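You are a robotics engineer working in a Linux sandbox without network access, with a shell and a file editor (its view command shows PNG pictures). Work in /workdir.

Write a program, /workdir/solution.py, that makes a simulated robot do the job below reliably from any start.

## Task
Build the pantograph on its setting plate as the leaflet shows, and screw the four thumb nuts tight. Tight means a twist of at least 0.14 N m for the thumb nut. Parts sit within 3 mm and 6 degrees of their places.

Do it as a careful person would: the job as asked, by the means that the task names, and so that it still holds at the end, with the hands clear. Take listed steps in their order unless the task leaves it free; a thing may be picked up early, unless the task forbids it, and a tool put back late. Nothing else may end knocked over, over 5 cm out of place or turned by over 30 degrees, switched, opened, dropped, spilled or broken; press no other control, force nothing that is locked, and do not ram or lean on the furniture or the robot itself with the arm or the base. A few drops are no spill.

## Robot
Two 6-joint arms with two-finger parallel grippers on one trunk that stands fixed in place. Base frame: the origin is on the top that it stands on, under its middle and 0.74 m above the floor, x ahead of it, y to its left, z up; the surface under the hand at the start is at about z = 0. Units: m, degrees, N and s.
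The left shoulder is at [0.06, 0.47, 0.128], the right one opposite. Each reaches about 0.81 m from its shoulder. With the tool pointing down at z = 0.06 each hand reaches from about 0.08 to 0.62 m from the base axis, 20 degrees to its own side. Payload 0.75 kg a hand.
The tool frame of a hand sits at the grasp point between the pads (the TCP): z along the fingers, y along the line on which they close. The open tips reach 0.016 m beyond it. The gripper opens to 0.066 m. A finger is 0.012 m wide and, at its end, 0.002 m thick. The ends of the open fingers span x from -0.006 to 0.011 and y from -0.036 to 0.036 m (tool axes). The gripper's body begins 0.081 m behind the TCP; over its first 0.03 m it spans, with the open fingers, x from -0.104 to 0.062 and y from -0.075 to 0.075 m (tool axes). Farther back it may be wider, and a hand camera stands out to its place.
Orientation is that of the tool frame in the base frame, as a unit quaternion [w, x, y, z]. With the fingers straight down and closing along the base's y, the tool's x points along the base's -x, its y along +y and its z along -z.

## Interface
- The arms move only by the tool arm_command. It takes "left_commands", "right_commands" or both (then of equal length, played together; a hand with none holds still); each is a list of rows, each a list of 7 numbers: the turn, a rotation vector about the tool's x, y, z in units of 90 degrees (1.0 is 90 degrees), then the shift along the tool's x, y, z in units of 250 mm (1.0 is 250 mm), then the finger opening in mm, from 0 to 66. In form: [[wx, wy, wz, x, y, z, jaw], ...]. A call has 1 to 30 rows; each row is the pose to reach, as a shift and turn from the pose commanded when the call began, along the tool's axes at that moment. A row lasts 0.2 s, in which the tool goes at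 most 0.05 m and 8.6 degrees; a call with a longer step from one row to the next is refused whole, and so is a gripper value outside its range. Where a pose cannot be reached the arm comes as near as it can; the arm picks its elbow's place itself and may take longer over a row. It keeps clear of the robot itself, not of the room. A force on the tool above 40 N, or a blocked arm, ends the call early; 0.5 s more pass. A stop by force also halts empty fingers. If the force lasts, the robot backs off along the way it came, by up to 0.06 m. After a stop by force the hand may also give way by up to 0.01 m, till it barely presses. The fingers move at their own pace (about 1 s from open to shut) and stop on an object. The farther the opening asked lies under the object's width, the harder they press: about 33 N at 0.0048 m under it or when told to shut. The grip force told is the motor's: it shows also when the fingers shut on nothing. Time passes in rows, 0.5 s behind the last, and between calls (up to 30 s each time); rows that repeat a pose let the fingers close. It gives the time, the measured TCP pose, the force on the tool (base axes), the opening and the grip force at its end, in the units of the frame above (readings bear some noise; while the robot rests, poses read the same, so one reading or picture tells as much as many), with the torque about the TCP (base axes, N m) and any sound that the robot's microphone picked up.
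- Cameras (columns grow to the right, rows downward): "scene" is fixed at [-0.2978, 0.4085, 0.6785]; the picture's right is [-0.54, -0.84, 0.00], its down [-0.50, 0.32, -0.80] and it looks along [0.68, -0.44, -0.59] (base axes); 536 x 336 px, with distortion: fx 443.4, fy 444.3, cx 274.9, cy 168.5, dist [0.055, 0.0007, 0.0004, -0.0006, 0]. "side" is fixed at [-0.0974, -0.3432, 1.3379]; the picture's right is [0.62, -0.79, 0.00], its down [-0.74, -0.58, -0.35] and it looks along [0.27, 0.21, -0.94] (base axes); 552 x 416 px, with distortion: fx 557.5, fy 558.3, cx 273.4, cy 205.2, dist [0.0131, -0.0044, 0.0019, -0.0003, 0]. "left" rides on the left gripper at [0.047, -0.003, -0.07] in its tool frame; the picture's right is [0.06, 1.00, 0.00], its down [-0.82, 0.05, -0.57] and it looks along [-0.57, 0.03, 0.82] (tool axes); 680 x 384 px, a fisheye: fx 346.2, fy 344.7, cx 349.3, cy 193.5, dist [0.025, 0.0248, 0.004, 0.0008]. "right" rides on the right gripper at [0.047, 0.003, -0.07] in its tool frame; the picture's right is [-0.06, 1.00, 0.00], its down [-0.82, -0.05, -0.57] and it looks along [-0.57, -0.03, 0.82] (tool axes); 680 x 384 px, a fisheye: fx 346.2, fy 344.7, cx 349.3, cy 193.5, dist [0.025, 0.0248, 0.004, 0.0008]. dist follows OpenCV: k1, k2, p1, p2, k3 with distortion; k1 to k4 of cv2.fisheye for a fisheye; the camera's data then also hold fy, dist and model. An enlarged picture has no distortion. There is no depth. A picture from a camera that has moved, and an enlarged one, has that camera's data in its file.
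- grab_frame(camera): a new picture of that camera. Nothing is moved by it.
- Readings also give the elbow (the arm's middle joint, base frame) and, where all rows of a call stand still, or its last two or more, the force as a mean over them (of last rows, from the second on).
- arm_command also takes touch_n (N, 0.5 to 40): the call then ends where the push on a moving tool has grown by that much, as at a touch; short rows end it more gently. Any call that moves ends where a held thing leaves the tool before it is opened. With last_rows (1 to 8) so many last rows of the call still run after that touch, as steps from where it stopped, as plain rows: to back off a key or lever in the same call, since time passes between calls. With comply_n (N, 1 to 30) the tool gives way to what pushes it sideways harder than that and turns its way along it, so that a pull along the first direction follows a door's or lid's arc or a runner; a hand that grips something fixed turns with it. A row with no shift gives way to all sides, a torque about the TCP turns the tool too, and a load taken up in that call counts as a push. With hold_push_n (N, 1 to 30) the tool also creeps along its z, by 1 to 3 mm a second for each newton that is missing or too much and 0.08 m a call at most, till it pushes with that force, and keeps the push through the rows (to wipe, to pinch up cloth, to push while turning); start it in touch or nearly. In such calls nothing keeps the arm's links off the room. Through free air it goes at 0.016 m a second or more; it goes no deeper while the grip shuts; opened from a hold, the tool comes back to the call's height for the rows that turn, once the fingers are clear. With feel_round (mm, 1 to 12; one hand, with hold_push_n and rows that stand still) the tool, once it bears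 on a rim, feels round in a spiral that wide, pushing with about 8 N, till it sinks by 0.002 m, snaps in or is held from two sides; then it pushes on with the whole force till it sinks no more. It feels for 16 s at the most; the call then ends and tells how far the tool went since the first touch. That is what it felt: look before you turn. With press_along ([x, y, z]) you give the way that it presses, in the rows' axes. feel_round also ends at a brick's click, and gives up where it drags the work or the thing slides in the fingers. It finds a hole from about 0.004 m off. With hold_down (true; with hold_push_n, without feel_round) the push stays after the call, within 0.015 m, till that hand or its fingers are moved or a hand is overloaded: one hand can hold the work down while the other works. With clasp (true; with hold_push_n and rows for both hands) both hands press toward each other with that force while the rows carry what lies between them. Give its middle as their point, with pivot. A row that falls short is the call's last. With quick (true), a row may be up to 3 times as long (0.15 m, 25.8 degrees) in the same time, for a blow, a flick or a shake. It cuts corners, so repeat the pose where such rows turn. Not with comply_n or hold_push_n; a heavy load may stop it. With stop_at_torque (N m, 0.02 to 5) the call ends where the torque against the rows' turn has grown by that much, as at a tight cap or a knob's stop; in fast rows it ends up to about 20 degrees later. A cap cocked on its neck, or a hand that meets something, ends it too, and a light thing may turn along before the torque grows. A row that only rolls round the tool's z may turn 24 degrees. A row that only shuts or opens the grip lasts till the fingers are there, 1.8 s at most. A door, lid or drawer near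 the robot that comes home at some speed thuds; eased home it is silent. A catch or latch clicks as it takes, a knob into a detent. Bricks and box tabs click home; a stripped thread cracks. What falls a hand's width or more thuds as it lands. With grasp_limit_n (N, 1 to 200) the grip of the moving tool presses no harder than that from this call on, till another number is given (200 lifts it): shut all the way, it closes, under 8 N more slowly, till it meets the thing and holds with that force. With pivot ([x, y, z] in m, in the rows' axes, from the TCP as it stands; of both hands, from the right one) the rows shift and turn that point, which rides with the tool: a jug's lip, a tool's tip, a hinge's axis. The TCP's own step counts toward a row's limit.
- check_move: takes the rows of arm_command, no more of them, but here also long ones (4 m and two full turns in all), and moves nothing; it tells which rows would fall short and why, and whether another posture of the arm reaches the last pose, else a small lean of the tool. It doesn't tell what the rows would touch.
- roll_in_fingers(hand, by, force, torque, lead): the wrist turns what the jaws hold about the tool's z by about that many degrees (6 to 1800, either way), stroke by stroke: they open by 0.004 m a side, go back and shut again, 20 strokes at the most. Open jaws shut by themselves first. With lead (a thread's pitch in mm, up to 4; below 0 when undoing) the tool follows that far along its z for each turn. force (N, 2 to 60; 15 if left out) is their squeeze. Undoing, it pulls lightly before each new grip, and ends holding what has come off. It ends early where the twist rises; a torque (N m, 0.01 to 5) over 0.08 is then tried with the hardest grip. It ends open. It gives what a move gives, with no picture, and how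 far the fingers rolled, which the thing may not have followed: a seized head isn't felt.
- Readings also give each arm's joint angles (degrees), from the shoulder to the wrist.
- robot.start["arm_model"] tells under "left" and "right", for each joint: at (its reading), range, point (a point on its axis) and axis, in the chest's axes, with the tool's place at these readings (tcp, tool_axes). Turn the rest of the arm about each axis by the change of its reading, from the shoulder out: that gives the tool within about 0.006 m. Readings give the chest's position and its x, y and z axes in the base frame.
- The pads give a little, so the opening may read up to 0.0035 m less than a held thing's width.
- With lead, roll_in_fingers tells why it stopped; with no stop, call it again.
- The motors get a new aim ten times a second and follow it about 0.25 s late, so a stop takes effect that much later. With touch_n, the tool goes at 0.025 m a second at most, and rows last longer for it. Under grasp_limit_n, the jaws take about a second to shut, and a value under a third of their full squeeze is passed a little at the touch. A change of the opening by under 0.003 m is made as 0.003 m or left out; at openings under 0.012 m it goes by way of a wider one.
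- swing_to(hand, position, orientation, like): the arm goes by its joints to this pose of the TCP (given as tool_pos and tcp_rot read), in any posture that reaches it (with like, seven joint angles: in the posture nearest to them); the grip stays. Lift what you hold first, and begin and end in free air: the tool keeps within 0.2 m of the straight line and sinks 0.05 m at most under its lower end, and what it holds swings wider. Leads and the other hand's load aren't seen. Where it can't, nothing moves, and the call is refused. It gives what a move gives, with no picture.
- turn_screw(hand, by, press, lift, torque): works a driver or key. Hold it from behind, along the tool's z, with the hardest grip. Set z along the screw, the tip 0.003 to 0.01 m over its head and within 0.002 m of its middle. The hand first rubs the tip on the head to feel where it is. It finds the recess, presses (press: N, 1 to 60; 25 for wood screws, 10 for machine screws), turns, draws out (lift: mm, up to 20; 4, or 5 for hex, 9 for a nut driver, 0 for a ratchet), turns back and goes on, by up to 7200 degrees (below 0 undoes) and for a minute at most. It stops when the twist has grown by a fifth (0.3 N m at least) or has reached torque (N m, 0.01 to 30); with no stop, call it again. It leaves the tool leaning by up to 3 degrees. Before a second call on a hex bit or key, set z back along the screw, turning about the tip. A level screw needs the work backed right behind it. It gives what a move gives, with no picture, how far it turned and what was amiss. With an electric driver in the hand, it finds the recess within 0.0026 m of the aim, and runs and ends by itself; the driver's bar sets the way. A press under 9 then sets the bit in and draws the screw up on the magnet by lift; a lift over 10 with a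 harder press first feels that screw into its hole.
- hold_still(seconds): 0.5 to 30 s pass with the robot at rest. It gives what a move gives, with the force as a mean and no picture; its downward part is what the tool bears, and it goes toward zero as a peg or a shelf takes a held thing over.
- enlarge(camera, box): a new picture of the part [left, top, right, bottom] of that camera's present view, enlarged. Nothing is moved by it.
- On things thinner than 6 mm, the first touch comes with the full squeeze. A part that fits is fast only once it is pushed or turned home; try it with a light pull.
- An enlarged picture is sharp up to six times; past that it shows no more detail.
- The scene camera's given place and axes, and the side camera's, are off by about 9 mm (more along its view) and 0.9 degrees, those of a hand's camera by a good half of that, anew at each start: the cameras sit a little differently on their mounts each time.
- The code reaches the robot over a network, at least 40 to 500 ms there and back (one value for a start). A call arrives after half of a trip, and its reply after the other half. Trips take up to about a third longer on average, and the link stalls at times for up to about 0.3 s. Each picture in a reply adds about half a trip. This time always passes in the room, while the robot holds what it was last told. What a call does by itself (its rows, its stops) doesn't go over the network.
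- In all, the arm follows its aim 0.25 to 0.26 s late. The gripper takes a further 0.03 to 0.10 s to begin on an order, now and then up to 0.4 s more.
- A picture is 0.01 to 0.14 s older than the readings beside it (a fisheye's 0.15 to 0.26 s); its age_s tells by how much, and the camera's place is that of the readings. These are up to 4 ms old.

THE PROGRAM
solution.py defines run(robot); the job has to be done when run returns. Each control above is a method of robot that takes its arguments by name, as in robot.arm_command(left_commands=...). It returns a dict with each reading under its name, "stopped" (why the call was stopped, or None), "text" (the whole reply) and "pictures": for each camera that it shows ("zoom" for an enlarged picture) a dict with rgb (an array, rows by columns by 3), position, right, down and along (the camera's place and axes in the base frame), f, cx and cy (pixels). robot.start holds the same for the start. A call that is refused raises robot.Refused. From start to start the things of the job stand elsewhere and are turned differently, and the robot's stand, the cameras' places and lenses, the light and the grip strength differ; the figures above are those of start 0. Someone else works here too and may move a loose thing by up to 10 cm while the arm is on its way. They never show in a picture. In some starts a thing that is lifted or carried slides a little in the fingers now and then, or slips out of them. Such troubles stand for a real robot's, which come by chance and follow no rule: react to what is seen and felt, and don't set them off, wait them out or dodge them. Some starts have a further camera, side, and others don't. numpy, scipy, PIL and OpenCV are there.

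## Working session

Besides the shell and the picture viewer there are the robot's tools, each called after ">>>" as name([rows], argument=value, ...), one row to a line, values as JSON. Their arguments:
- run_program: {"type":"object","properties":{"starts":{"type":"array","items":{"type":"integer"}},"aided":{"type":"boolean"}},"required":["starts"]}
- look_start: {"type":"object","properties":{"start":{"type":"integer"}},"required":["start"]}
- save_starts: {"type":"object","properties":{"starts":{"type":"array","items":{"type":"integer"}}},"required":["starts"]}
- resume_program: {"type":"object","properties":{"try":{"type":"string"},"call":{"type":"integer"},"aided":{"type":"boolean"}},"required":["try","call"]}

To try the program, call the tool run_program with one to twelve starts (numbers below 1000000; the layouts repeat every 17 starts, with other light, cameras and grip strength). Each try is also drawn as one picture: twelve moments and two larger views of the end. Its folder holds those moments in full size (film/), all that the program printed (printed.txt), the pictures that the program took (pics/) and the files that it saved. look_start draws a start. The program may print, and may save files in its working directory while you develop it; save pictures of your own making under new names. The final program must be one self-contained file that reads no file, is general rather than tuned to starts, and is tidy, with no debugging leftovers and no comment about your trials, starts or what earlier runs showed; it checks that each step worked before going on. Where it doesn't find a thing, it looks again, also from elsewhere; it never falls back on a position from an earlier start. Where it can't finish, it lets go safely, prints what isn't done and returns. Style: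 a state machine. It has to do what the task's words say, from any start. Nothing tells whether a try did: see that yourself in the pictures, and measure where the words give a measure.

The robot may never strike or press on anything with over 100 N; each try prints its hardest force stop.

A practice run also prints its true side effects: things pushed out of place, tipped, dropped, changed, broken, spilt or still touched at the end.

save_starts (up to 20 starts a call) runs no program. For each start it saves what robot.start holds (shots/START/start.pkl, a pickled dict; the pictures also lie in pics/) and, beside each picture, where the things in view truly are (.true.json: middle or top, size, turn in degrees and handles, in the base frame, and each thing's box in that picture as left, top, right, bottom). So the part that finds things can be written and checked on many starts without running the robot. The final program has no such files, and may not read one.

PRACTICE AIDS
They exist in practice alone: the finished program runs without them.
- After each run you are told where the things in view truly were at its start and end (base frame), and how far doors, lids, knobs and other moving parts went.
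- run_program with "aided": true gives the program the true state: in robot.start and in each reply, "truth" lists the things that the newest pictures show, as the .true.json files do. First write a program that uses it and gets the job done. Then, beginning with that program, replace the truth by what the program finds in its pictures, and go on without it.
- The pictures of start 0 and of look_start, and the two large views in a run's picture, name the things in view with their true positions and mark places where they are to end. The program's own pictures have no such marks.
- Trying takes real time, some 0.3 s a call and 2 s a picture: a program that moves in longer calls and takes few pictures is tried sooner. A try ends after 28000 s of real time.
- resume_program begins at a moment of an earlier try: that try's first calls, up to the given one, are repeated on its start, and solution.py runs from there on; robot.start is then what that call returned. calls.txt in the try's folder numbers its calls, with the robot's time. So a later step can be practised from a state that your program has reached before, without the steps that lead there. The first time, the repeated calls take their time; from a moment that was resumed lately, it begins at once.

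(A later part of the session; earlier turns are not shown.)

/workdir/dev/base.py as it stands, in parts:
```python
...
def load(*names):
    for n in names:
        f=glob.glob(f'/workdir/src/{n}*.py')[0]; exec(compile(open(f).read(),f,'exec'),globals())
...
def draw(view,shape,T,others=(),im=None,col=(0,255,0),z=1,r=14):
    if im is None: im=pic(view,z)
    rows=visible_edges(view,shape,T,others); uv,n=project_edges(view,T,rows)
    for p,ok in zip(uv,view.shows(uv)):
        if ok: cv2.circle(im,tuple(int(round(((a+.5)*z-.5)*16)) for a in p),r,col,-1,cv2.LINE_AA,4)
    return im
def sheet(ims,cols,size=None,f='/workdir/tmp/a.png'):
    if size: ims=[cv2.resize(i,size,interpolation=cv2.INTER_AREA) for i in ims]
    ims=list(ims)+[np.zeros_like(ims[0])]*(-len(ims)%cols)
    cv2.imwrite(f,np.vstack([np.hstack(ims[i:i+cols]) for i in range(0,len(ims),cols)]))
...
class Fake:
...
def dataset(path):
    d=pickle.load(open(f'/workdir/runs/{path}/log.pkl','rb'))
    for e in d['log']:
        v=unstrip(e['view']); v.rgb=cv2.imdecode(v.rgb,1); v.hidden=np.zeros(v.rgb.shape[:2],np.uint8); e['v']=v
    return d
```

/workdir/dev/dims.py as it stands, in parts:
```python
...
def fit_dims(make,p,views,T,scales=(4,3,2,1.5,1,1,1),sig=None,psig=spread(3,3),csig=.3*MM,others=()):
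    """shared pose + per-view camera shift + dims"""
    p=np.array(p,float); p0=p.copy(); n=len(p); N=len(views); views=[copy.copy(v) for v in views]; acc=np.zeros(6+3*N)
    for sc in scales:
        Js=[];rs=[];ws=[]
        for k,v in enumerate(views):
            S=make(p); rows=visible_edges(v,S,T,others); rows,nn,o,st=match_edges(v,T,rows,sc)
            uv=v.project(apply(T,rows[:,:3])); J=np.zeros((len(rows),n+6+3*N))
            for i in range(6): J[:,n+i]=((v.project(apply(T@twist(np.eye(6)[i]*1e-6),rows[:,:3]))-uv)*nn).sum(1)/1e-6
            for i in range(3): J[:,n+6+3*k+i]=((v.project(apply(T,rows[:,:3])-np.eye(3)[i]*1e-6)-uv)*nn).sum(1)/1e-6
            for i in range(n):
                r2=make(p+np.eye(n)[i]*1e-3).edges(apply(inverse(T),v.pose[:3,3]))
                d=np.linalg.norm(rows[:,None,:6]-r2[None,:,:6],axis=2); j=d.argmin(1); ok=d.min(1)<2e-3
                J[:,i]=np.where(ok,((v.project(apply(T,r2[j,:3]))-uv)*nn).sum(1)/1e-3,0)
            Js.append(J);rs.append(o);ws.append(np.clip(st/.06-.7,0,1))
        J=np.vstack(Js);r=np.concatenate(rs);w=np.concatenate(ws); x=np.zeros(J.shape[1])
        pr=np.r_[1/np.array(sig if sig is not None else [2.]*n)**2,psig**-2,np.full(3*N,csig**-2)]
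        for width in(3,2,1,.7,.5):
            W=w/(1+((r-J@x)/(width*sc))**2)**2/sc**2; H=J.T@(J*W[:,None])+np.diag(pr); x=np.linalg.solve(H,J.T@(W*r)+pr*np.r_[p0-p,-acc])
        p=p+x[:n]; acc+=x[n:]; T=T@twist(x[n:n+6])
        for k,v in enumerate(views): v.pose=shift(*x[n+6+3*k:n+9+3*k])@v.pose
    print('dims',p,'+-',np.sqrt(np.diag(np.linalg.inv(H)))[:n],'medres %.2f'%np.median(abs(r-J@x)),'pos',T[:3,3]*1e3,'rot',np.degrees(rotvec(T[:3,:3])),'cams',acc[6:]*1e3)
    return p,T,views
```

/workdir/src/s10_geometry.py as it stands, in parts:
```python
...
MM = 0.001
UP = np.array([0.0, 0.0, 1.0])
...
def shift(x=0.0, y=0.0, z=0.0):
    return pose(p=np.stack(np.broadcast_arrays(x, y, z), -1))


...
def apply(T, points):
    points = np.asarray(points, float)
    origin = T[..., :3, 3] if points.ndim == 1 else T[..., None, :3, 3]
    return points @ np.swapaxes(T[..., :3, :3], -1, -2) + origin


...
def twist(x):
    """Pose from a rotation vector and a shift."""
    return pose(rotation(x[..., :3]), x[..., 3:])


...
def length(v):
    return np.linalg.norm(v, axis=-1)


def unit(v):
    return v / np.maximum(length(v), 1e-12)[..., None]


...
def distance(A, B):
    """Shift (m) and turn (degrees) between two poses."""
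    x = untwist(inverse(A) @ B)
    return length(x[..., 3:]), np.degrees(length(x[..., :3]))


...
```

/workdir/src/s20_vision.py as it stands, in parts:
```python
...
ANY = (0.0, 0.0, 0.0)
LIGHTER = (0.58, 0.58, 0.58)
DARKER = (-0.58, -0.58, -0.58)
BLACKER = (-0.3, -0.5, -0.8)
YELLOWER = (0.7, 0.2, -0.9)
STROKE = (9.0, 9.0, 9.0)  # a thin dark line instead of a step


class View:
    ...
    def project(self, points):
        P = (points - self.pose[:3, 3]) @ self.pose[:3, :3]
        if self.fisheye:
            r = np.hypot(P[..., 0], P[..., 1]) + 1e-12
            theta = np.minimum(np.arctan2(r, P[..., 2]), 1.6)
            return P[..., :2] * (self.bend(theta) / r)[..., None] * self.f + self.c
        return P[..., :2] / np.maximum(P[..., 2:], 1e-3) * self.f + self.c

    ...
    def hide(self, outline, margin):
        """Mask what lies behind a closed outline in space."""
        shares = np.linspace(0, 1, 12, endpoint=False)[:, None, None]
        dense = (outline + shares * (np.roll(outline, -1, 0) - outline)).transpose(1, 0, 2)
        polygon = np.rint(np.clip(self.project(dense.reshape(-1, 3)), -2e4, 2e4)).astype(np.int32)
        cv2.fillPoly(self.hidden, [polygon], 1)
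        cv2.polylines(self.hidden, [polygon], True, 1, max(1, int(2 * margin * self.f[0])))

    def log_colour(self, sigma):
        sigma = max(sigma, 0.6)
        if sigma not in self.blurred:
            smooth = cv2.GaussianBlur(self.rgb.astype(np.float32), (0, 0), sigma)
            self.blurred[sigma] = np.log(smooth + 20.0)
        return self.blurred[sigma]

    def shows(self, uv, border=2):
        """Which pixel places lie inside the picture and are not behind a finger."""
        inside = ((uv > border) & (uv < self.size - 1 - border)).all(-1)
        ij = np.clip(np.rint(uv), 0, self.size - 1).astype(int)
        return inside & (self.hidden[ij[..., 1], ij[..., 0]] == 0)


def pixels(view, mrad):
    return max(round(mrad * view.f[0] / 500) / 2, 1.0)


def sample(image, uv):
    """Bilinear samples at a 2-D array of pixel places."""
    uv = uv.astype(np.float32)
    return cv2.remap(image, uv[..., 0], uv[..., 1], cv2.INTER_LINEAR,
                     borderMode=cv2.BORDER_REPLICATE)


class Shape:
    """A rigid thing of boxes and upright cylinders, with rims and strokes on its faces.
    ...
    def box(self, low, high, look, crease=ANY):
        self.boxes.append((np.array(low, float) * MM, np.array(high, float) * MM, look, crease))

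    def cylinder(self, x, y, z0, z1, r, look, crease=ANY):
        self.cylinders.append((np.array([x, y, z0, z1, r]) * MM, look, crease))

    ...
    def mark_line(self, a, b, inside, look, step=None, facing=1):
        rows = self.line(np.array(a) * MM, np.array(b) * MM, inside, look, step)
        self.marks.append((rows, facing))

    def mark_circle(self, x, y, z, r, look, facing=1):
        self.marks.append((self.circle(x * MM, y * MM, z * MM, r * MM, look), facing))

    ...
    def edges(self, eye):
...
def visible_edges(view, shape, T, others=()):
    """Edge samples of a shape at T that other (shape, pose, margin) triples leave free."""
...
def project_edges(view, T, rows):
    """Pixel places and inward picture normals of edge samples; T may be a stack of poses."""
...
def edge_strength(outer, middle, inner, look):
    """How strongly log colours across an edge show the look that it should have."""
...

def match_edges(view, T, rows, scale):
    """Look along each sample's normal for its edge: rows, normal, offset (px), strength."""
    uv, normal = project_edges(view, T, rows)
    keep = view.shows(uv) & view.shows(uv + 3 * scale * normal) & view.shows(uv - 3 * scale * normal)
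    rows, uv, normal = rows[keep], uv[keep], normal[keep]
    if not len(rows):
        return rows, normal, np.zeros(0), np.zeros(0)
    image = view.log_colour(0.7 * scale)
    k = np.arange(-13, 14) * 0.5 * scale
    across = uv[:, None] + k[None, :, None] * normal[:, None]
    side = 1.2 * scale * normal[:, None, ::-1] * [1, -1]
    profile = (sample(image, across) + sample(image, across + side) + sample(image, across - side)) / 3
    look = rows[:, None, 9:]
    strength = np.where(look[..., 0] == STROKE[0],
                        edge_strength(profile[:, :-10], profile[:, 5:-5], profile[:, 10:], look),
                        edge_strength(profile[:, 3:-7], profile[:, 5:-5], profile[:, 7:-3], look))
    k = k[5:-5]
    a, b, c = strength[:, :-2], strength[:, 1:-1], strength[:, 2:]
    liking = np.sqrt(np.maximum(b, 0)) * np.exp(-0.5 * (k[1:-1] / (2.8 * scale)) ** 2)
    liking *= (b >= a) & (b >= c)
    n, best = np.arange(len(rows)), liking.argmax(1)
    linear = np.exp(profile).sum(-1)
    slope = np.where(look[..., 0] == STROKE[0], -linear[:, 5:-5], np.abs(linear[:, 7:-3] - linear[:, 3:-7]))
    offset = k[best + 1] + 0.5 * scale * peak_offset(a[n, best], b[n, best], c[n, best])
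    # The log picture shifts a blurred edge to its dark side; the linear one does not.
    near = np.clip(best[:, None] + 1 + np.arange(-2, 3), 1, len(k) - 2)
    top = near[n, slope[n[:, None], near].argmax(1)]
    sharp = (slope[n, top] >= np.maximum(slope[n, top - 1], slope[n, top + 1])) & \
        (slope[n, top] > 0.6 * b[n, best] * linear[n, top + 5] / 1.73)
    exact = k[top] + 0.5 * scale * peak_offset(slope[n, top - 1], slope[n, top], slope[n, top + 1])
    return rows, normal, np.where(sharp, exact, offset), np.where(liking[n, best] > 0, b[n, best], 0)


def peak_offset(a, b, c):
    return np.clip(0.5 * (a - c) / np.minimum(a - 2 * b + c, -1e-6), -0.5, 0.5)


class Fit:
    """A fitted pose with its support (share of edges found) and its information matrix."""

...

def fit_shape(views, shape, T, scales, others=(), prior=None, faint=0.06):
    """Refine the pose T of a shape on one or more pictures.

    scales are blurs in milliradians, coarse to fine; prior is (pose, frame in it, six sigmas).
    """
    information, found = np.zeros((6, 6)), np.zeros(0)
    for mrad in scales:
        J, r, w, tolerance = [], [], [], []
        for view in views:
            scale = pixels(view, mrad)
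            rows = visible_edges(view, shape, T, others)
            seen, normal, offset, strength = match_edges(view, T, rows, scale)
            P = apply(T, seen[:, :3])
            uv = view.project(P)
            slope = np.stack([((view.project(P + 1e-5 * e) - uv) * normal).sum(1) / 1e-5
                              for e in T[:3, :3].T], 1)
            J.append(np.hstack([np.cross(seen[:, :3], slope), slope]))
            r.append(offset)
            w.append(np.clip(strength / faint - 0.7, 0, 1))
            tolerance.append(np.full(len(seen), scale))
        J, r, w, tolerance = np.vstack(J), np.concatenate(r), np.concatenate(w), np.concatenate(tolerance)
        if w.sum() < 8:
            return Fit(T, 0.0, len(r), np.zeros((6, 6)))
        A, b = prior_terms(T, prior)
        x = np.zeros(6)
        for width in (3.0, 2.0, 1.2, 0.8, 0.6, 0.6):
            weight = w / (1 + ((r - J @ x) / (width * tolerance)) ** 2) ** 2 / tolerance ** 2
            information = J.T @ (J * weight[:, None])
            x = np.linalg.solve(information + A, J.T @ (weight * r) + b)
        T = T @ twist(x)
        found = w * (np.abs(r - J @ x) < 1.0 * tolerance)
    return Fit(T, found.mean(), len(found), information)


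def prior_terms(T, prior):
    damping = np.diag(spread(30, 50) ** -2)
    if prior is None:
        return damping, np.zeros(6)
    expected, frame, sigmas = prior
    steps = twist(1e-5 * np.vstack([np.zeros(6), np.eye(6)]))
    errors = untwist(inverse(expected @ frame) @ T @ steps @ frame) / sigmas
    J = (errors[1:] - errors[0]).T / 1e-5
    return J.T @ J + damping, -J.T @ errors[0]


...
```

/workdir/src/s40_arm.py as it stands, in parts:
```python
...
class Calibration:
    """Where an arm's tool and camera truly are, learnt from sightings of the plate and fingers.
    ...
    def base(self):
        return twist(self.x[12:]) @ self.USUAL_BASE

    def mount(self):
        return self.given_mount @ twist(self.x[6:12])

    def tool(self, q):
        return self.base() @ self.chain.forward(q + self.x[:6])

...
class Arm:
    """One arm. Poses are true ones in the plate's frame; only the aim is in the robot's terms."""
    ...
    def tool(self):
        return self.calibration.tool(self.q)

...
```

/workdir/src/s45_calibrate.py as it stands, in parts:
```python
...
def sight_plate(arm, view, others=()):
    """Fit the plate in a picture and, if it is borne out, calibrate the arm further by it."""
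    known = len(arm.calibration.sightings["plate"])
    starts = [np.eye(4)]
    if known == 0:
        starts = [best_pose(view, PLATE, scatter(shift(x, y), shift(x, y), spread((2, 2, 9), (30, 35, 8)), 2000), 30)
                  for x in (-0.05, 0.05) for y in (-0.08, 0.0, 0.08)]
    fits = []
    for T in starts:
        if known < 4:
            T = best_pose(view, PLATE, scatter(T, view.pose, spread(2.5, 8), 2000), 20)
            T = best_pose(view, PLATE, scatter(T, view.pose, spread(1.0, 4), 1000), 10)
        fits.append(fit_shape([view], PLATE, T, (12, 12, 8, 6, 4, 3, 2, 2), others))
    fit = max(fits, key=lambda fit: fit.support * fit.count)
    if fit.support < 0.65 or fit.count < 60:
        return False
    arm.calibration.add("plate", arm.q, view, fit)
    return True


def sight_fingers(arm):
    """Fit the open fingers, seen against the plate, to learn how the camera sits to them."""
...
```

View /workdir/tmp/a.png

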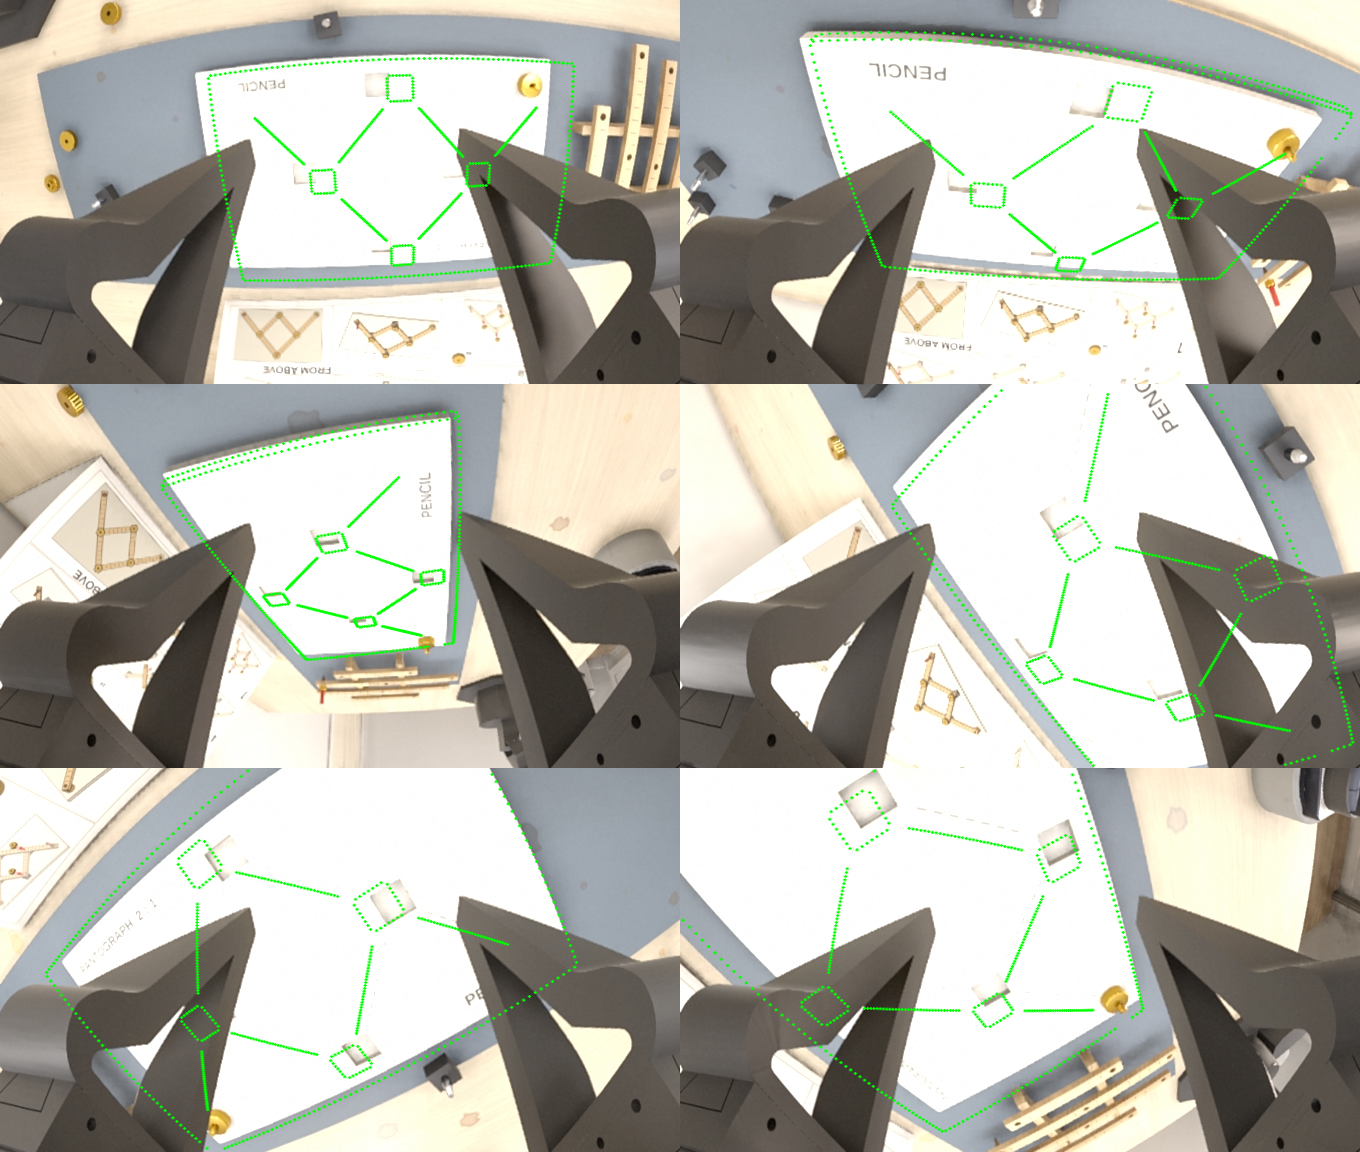

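```bash
cd /workdir && cat > src/s30_models.py <<'EOF'
# ---------------------------------------------------------------- the kit, in millimetres
# All places are given in the plate's frame: origin in the middle of its top, x away from the
# robot, y to the left.

TABLE, BOARD, RAILS = -21.3 * MM, -12.3 * MM, 9.7 * MM
WALL = -0.65
JOINTS = {"pivot": (-83.85, 150), "A": (0, 75), "B": (83.85, 0), "C": (0, -75),
          "D": (-83.85, 0), "pencil": (-83.85, -150)}
POCKETS = "ABCD"
SIDES = np.array([(1, 0, 0), (-1, 0, 0), (0, 1, 0), (0, -1, 0)])


def setting_shape():
    """What stands fast: the plate with its pockets and pivot, and the board with its rails."""
    shape = Shape(5 * MM)
    shape.box((-110, -175, -10), (110, 175, 0), LIGHTER)
    shape.box((-150, -410, -21.3), (150, 410, -12.3), None, None)
    for x in (-41.2, 41.2):
        shape.box((x - 3.5, 215, -12.3), (x + 3.5, 396, 9.7), None, None)
    shape.cylinder(*JOINTS["pivot"], 0, 10, 12, YELLOWER, None)
    shape.cylinder(*JOINTS["pivot"], 10, 21, 3.5, None)
    for out in SIDES:
        along = np.cross(UP, out)
        for name in POCKETS:
            middle = np.r_[JOINTS[name], 0] + 11.5 * out
            shape.mark_line(middle - 10.4 * along, middle + 10.4 * along, -out, DARKER, 3 * MM)
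        a, b = ((out + k * along + UP) * (150, 410, -12.35) for k in (-1, 1))
        shape.mark_line(a, b, -out, BLUER, 9 * MM)
    for ends in (("pivot", "A"), "AB", "BC", ("C", "pencil"), "AD", "DC"):
        a, b = (np.r_[JOINTS[name], 0.0] for name in ends)
        along = unit(b - a)
        shape.mark_line(a + 24 * along, b - 24 * along, np.cross(UP, along), STROKE, 2 * MM)
    return shape


def post_shape():
    shape = Shape(1.5 * MM)
    shape.box((-10.9, -10.9, 1.2), (10.9, 10.9, 16), BLACKER)
    shape.cylinder(0, 0, 16, 29.4, 3.5, ANY, None)
    shape.cylinder(0, 0, 29.4, 37.2, 2.4, ANY, None)
    shape.mark_circle(0, 0, 38.3, 1.5, ANY)
    return shape


def nut_shape():
    shape = Shape(1.5 * MM)
    shape.cylinder(0, 0, 3.2, 11.2, 12.15, YELLOWER)
    shape.cylinder(0, 0, 0, 3.2, 5.5, ANY)
    shape.mark_circle(0, 0, 11.2, 2.92, DARKER)
    shape.mark_circle(0, 0, 0, 2.92, DARKER, facing=-1)
    return shape


def bar_shape(half, holes, pencil=None):
    shape = Shape(3 * MM)
    shape.box((-half, -9, 0), (half, 9, 7), None, None)
    for z, facing in ((7, 1), (0, -1)):
        for out in SIDES:
            a, b = ((out + k * np.cross(UP, out) + UP) * (half, 9, z) for k in (-1, 1))
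            shape.mark_line(a, b, -out, ANY, facing=facing)
        for x in holes:
            shape.mark_circle(x, 0, z, 4.05, ANY, facing)
    for x in np.arange(holes[0], half - 12, 14.0625):
        if np.abs(x - np.array(holes)).min() > 1:
            shape.mark_line((x, -4, 7), (x, 4, 7), (1, 0, 0), STROKE)
    if pencil:
        shape.cylinder(pencil, 0, 7, 14.5, 6.35, YELLOWER, None)
        shape.cylinder(pencil, 0, 14.5, 40, 3.5, REDDER, None)
        shape.cylinder(pencil, 0, -15.5, 0, 2, None)
    return shape


SETTING = setting_shape()
EOF
cat > src/s35_hand.py <<'EOF'
# A finger as the hand camera sees it, in the tool frame, with y counted from its pad outward.
FINGER = np.array([(-28.4, 7.2, -60), (-12.2, 2.84, -14), (-1.65, -0.13, 16), (8.25, -0.13, 16),
                   (8.25, 1.88, 16), (14.4, 14.8, -14), (18.7, 23.8, -35), (20.5, 60, -35),
                   (-40, 60, -60)])


def finger_outline(opening, side):
    return (FINGER * MM + [0, opening / 2, 0]) * [1, side, 1]


def fingers_shape(opening):
    shape = Shape(1.5 * MM)
    for side in (-1, 1):
        corners = finger_outline(opening, side) / MM
        for i, j, inside in ((1, 2, (0.3, side, 0)), (2, 3, (0, side, 0)), (4, 5, (-1, -0.3 * side, 0))):
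            a, b = corners[i], corners[j]
            shape.mark_line(0.95 * a + 0.05 * b, 0.05 * a + 0.95 * b, inside, DARKER,
                            length(b - a) / 20 * MM, facing=-1)
    return shape


def hand_points(opening):
    """Points on the fingers, the gripper's body and its camera, in the tool frame."""
    points = []
    for back in (0, 6, 12, 20, 30, 42, 55, 75):
        thick = min(2 + 0.43 * back, 24) if back < 50 else 38
        for x in np.linspace(-1.7 - 0.35 * back, 8.3 + 0.2 * back, 3):
            points += [(x, side * (opening / MM / 2 + y), 16 - back) for side in (-1, 1) for y in (0, thick)]
    for z in (-81, -115):
        points += [(x, y, z) for x in (-40, 0, 30) for y in (-75, -40, 0, 40, 75)]
        points += [(x, y, z) for x in (-104, -75, 62) for y in (-40, 0, 40)]
    points += [(x, y, z) for x in (-40, 40) for y in (-50, 50) for z in (-170, -230)]
    points += [(x, y, z) for x, z in ((35, -64), (66, -68)) for y in (-22, 22)]
    return np.array(points) * MM
EOF
python3 - <<'EOF'
import re
p='/workdir/src/s20_vision.py'; s=open(p).read()
s=s.replace("YELLOWER = (0.7, 0.2, -0.9)\n","YELLOWER = (0.7, 0.2, -0.9)\nBLUER = (-0.9, -0.2, 0.6)\nREDDER = (0.7, -0.6, -0.5)\n")
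s=s.replace("J, r, w, tolerance = [], [], [], []","J, r, w, tolerance, sure = [], [], [], [], []")
s=s.replace("            tolerance.append(np.full(len(seen), scale))\n","            tolerance.append(np.full(len(seen), scale))\n            sure.append(seen[:, 9] != STROKE[0])\n")
s=s.replace("        J, r, w, tolerance = np.vstack(J), np.concatenate(r), np.concatenate(w), np.concatenate(tolerance)\n        if w.sum() < 8:","        J, r, w, tolerance, sure = (np.concatenate(v) for v in (J, r, w, tolerance, sure))\n        if w[sure].sum() < 8:")
s=s.replace("found = w * (np.abs(r - J @ x) < 1.0 * tolerance)","found = (w * (np.abs(r - J @ x) < tolerance))[sure]")
open(p,'w').write(s)
p='/workdir/src/s45_calibrate.py'; s=open(p).read()
s=s.replace("PLATE","SETTING").replace("fit.support < 0.65","fit.support < 0.55")
open(p,'w').write(s)
EOF
cd dev && cat > recal.py <<'EOF'
from base import *
# redo the calibration of the datasets with the present models; store view poses
for n in sys.argv[1:]:
    d=dataset(n); out={}
    for an in ('left','right'):
        arm=Arm(Fake(0),an); c=d['cal'][an]; cal=arm.calibration=Calibration(arm.chain,c['given_mount']); rep=[]; t0=time.time()
        def view(e):
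            arm.q=e['q']; arm.width=e['width']; v=e['v']; v.pose=arm.tool@cal.mount(); v.hidden[:]=0
            for s in (-1,1): v.hide(apply(arm.tool,finger_outline(arm.width,s)),.006 if cal.sightings['fingers'] else .06)
            return v
        es=[e for e in d['log'] if e['arm']==an]
        for e in es:
            v=view(e)
            if v.fisheye:
                if e['tag'].startswith('wide'): continue
                b=arm.tool; _f=fit_shape; got=[]
                import base
                def spy(*a,**k): f=_f(*a,**k); got.append(f); return f
                base.fit_shape=spy; ok=sight_plate(arm,v); base.fit_shape=_f
                f=max(got,key=lambda f:f.support*f.count); rep.append('%s%.2f/%.1f'%('' if ok else '!',f.support,distance(b,arm.tool)[0]*1e3))
            elif e['tag']=='cal':
                arm.look=lambda p:v; rep.append(f'F{int(sight_fingers(arm))}')
        print(n,an,' '.join(rep),cal.x[:6],'z %.1f'%(cal.x[17]*1e3),'%.0fs'%(time.time()-t0))
        for e in es: view(e); e['tool']=arm.tool; e['view']=None; e['v'].blurred={}
        out[an]=cal.x
    d['W']=shift(z=-.0023)@d['W']
    pickle.dump(dict(x=out,poses=[(e['v'].pose,e['tool']) for e in d['log']],W=d['W']),open(f'/workdir/runs/{n}/recal.pkl','wb'))
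EOF
cat >> base.py <<'EOF'
def calibrated(path):
    d=dataset(path); r=pickle.load(open(f'/workdir/runs/{path}/recal.pkl','rb')); d['W']=r['W']
    for e,(P,T) in zip(d['log'],r['poses']):
        e['v'].pose=P; e['tool']=T
        for s in (-1,1): e['v'].hide(apply(T,finger_outline(e['width'],s)),.006)
    return d
SETS=['010_start52','010_start70','011_start34','011_start88','011_start142','011_start161','011_start236']
EOF
time python3 recal.py 010_start52 010_start70 011_start34 011_start88 011_start142 011_start161 011_start236
```

```text
010_start52 left 0.97/35.7 0.94/4.6 0.92/2.6 0.99/0.7 0.97/0.7 0.96/0.1 0.99/0.1 0.83/0.1 F1 0.94/0.2 0.93/0.1 0.84/0.3 [ 0.14  0.2  -0.6   3.29  1.01  2.72] z -0.3 3s
010_start52 right 0.98/31.1 0.98/3.9 0.91/3.6 0.99/0.3 0.94/0.2 0.85/0.1 0.99/0.3 0.92/0.1 F1 0.97/0.1 0.90/0.4 0.98/0.4 0.98/0.1 [ 0.25 -0.36  0.19  2.36  0.27  0.95] z 0.3 3s
010_start70 left 0.98/16.5 0.97/6.2 0.95/0.8 0.98/0.7 0.98/0.7 0.98/0.3 0.99/0.2 0.90/0.1 F1 0.94/0.2 0.97/0.3 0.77/0.3 [ 0.    0.13 -0.2   0.86  2.28 -2.22] z -0.1 3s
010_start70 right 0.98/21.4 0.96/8.7 0.90/4.1 0.96/0.1 1.00/0.4 0.84/0.0 0.99/0.3 0.91/0.2 F1 0.97/0.1 0.87/0.5 0.97/0.2 0.97/0.2 [-0.07 -0.25  0.33  1.43 -0.07 -0.82] z 0.5 3s
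011_start34 left 0.94/48.9 0.90/1.0 0.92/7.0 0.94/0.3 0.95/0.6 0.98/0.5 0.95/0.2 0.86/0.1 F1 0.93/0.3 0.90/0.6 0.77/0.3 [-0.12  0.49 -0.37  4.61  0.32 -2.77] z -0.0 3s
011_start34 right 0.96/65.9 0.92/9.3 0.92/7.1 0.98/0.7 0.93/0.4 0.85/0.2 1.00/0.2 0.93/0.2 F1 0.96/0.1 0.82/0.2 0.96/0.5 0.91/0.2 [ 0.08 -0.21 -0.24 -0.81 -2.24 -1.7 ] z -0.2 3s
011_start88 left 0.96/13.2 0.97/4.9 0.97/1.2 0.98/0.2 0.97/0.3 0.98/0.5 1.00/0.1 0.91/0.1 F1 0.97/0.2 0.96/0.1 0.76/0.3 [ 0.04 -0.47  0.81  0.44 -1.12 -1.93] z 0.6 3s
011_start88 right 0.89/25.0 0.73/16.6 0.66/7.5 0.80/1.0 0.80/3.5 0.76/2.6 0.97/0.7 0.85/0.3 F1 0.84/0.2 0.85/0.8 0.88/0.3 0.96/0.2 [-0.29 -0.04  0.37 -1.66 -0.68 -3.07] z 0.8 3s
011_start142 left 0.95/49.1 0.98/5.1 0.94/5.5 0.99/0.4 0.98/0.3 0.95/0.1 0.99/0.1 0.90/0.1 F1 0.94/0.3 0.96/0.3 0.98/0.1 [ 0.   -0.06  0.08  0.66 -0.28  3.12] z 0.2 3s
011_start142 right 0.99/67.9 0.99/11.8 0.96/2.7 1.00/0.5 0.98/0.3 0.88/0.2 1.00/0.3 0.96/0.2 F1 0.99/0.1 0.89/0.2 0.97/0.3 0.99/0.0 [-0.14  0.27 -0.38  2.79  3.65 -0.33] z 0.3 3s
011_start161 left 0.96/34.9 0.98/3.8 0.97/3.7 0.96/0.5 0.97/0.3 1.00/0.2 0.98/0.1 0.93/0.1 F1 0.96/0.1 1.00/0.1 0.99/0.0 [-0.02 -0.13 -0.02 -0.44  0.11  4.33] z 0.2 3s
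011_start161 right 0.96/48.4 0.97/4.4 0.92/1.6 1.00/0.4 0.94/0.1 0.87/0.1 1.00/0.2 0.93/0.1 F1 0.98/0.1 0.86/0.1 0.98/0.1 0.97/0.1 [ 0.02  0.02 -0.12 -0.81 -3.23 -2.14] z 0.1 3s
011_start236 left 0.92/100.4 0.97/6.0 0.95/1.2 0.98/1.3 0.96/0.8 0.97/0.5 0.99/0.2 0.89/0.1 F1 0.92/0.3 0.95/0.4 0.75/0.3 [ 0.2  -0.33  0.    1.07  0.21 -1.21] z -0.3 3s
011_start236 right 0.92/94.3 0.97/2.2 0.92/2.0 0.96/0.5 0.98/0.3 0.90/0.1 1.00/0.2 0.90/0.2 F1 0.98/0.1 0.87/0.4 0.97/0.5 0.99/0.1 [ 0.08 -0.46  0.11  2.44  0.02  1.09] z -0.1 3s
real	0m47.328s
user	0m44.584s
sys	0m2.572s
```

```bash
cd /workdir && python3 - <<'EOF'
p='/workdir/src/s20_vision.py'; s=open(p).read()
a=s.index("def match_edges"); b=s.index("def peak_offset")
s=s[:a]+'''def match_edges(view, T, rows, scale):
    """Look along each sample's normal for its edge.

    Gives the rows in view, their normals, offsets (px), strengths and which side is burnt out.
    """
    uv, normal = project_edges(view, T, rows)
    keep = view.shows(uv) & view.shows(uv + 3 * scale * normal) & view.shows(uv - 3 * scale * normal)
    rows, uv, normal = rows[keep], uv[keep], normal[keep]
    if not len(rows):
        return rows, normal, np.zeros(0), np.zeros(0), np.zeros(0)
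    image = view.log_colour(0.7 * scale)
    k = np.arange(-13, 14) * 0.5 * scale
    across = uv[:, None] + k[None, :, None] * normal[:, None]
    side = 1.2 * scale * normal[:, None, ::-1] * [1, -1]
    profile = (sample(image, across) + sample(image, across + side) + sample(image, across - side)) / 3
    look = rows[:, None, 9:]
    stroke = look[..., 0] == STROKE[0]
    strength = np.where(stroke, edge_strength(profile[:, :-10], profile[:, 5:-5], profile[:, 10:], look),
                        edge_strength(profile[:, 3:-7], profile[:, 5:-5], profile[:, 7:-3], look))
    k = k[5:-5]
    a, b, c = strength[:, :-2], strength[:, 1:-1], strength[:, 2:]
    liking = np.sqrt(np.maximum(b, 0)) * np.exp(-0.5 * (k[1:-1] / (2.8 * scale)) ** 2)
    liking *= (b >= a) & (b >= c)
    n, best = np.arange(len(rows)), liking.argmax(1)
    offset = k[best + 1] + 0.5 * scale * peak_offset(a[n, best], b[n, best], c[n, best])
    # The log picture shifts a blurred edge to its dark side; the linear one does not.
    linear = np.exp(profile).sum(-1)
    slope = np.where(stroke, -linear[:, 5:-5], np.abs(linear[:, 7:-3] - linear[:, 3:-7]))
    near = np.clip(best[:, None] + 1 + np.arange(-2, 3), 1, len(k) - 2)
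    top = near[n, slope[n[:, None], near].argmax(1)]
    before, peak, after = (slope[n, top + step] for step in (-1, 0, 1))
    sharp = (peak >= np.maximum(before, after)) & (peak > 0.35 * b[n, best] * linear[n, top + 5])
    offset = np.where(sharp, k[top] + 0.5 * scale * peak_offset(before, peak, after), offset)
    burnt = np.clip((linear - 3 * 262) / 30, 0, 1)
    return (rows, normal, offset, np.where(liking[n, best] > 0, b[n, best], 0),
            burnt[n, best + 11] - burnt[n, best + 1])


'''+s[b:]
a=s.index("def fit_shape"); b=s.index("def prior_terms")
s=s[:a]+'''def fit_shape(views, shape, T, scales, others=(), prior=None, faint=0.06):
    """Refine the pose T of a shape on one or more pictures.

    scales are blurs in milliradians, coarse to fine; prior is (pose, frame in it, six sigmas).
    A seventh unknown takes up how far burnt-out areas bloom over their edges.
    """
    for mrad in scales:
        columns = []
        for view in views:
            scale = pixels(view, mrad)
            rows = visible_edges(view, shape, T, others)
            seen, normal, offset, strength, burnt = match_edges(view, T, rows, scale)
            P = apply(T, seen[:, :3])
            uv = view.project(P)
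            slope = np.stack([((view.project(P + 1e-5 * e) - uv) * normal).sum(1) / 1e-5
                              for e in T[:3, :3].T], 1)
            columns.append((np.c_[np.cross(seen[:, :3], slope), slope, burnt], offset,
                            np.clip(strength / faint - 0.7, 0, 1), np.full(len(seen), scale),
                            seen[:, 9] != STROKE[0]))
        J, r, w, tolerance, sure = (np.concatenate(column) for column in zip(*columns))
        if w[sure].sum() < 8:
            return Fit(T, 0.0, sure.sum(), np.zeros((6, 6)))
        A, b = np.eye(7), np.zeros(7)
        A[:6, :6], b[:6] = prior_terms(T, prior)
        x = np.zeros(7)
        for width in (3.0, 2.0, 1.2, 0.8, 0.6, 0.6):
            weight = w / (1 + ((r - J @ x) / (width * tolerance)) ** 2) ** 2 / tolerance ** 2
            H = J.T @ (J * weight[:, None])
            x = np.linalg.solve(H + A, J.T @ (weight * r) + b)
        T = T @ twist(x[:6])
    found = (w * (np.abs(r - J @ x) < tolerance))[sure]
    return Fit(T, found.mean(), len(found), H[:6, :6] - np.outer(H[6, :6], H[6, :6]) / (H[6, 6] + 1))


'''+s[b:]
open(p,'w').write(s)
EOF
cd dev; sed -i 's/rows,nn,o,st=match_edges/rows,nn,o,st,_=match_edges/' dims.py; python3 recal.py 011_start88 010_start52 011_start34 011_start236
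cat > a10.py <<'EOF'
from base import *
d=calibrated('011_start88'); ims=[]
for e in d['log']:
    if e['tag']=='cal' and e['arm']=='right' and e['v'].fisheye: ims.append(draw(e['v'],SETTING,np.eye(4),z=1.4,r=10,col=(0,0,255)))
sheet(ims[:4],2)
EOF
python3 a10.py
```

```text
011_start88 left 0.96/13.2 0.96/4.9 0.97/1.3 0.98/0.2 0.97/0.3 0.98/0.5 0.99/0.1 0.93/0.1 F1 0.97/0.2 0.95/0.1 0.76/0.3 [ 0.02 -0.45  0.8   0.45 -1.13 -1.93] z 0.6 3s
011_start88 right 0.90/25.1 0.88/16.8 0.67/8.9 0.89/1.1 0.91/3.0 0.84/2.3 0.96/0.4 0.83/0.1 F1 0.89/0.1 0.87/0.3 0.90/0.4 0.96/0.4 [-0.12 -0.14  0.41 -1.73 -0.63 -3.07] z 0.4 3s
010_start52 left 0.97/35.8 0.96/4.7 0.91/2.9 0.99/0.8 0.97/0.8 0.96/0.2 0.98/0.1 0.87/0.1 F1 0.95/0.2 0.93/0.2 0.84/0.1 [ 0.07  0.2  -0.6   3.27  1.01  2.71] z -0.2 3s
010_start52 right 0.98/31.1 0.97/3.9 0.91/3.6 1.00/0.3 0.94/0.2 0.85/0.1 0.99/0.3 0.92/0.1 F1 0.98/0.2 0.89/0.4 0.98/0.4 0.98/0.1 [ 0.26 -0.36  0.18  2.36  0.27  0.95] z 0.3 3s
011_start34 left 0.94/48.9 0.90/1.0 0.92/7.0 0.94/0.3 0.95/0.6 0.98/0.5 0.95/0.2 0.86/0.1 F1 0.92/0.3 0.90/0.6 0.77/0.3 [-0.12  0.49 -0.37  4.61  0.32 -2.77] z -0.0 3s
011_start34 right 0.96/65.9 0.92/9.3 0.92/7.2 0.98/0.7 0.93/0.4 0.85/0.2 1.00/0.2 0.93/0.2 F1 0.96/0.1 0.82/0.2 0.97/0.5 0.91/0.2 [ 0.07 -0.21 -0.24 -0.81 -2.23 -1.7 ] z -0.2 3s
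011_start236 left 0.92/100.4 0.98/6.0 0.95/1.2 0.98/1.3 0.96/0.8 0.97/0.5 0.99/0.2 0.89/0.1 F1 0.92/0.3 0.95/0.4 0.75/0.3 [ 0.19 -0.33  0.    1.07  0.21 -1.21] z -0.3 3s
011_start236 right 0.92/94.4 0.96/2.1 0.92/1.8 0.96/0.4 0.99/0.4 0.90/0.1 1.00/0.2 0.91/0.2 F1 0.99/0.1 0.88/0.4 0.97/0.5 0.99/0.1 [ 0.12 -0.44  0.1   2.43  0.02  1.1 ] z -0.0 3s
```

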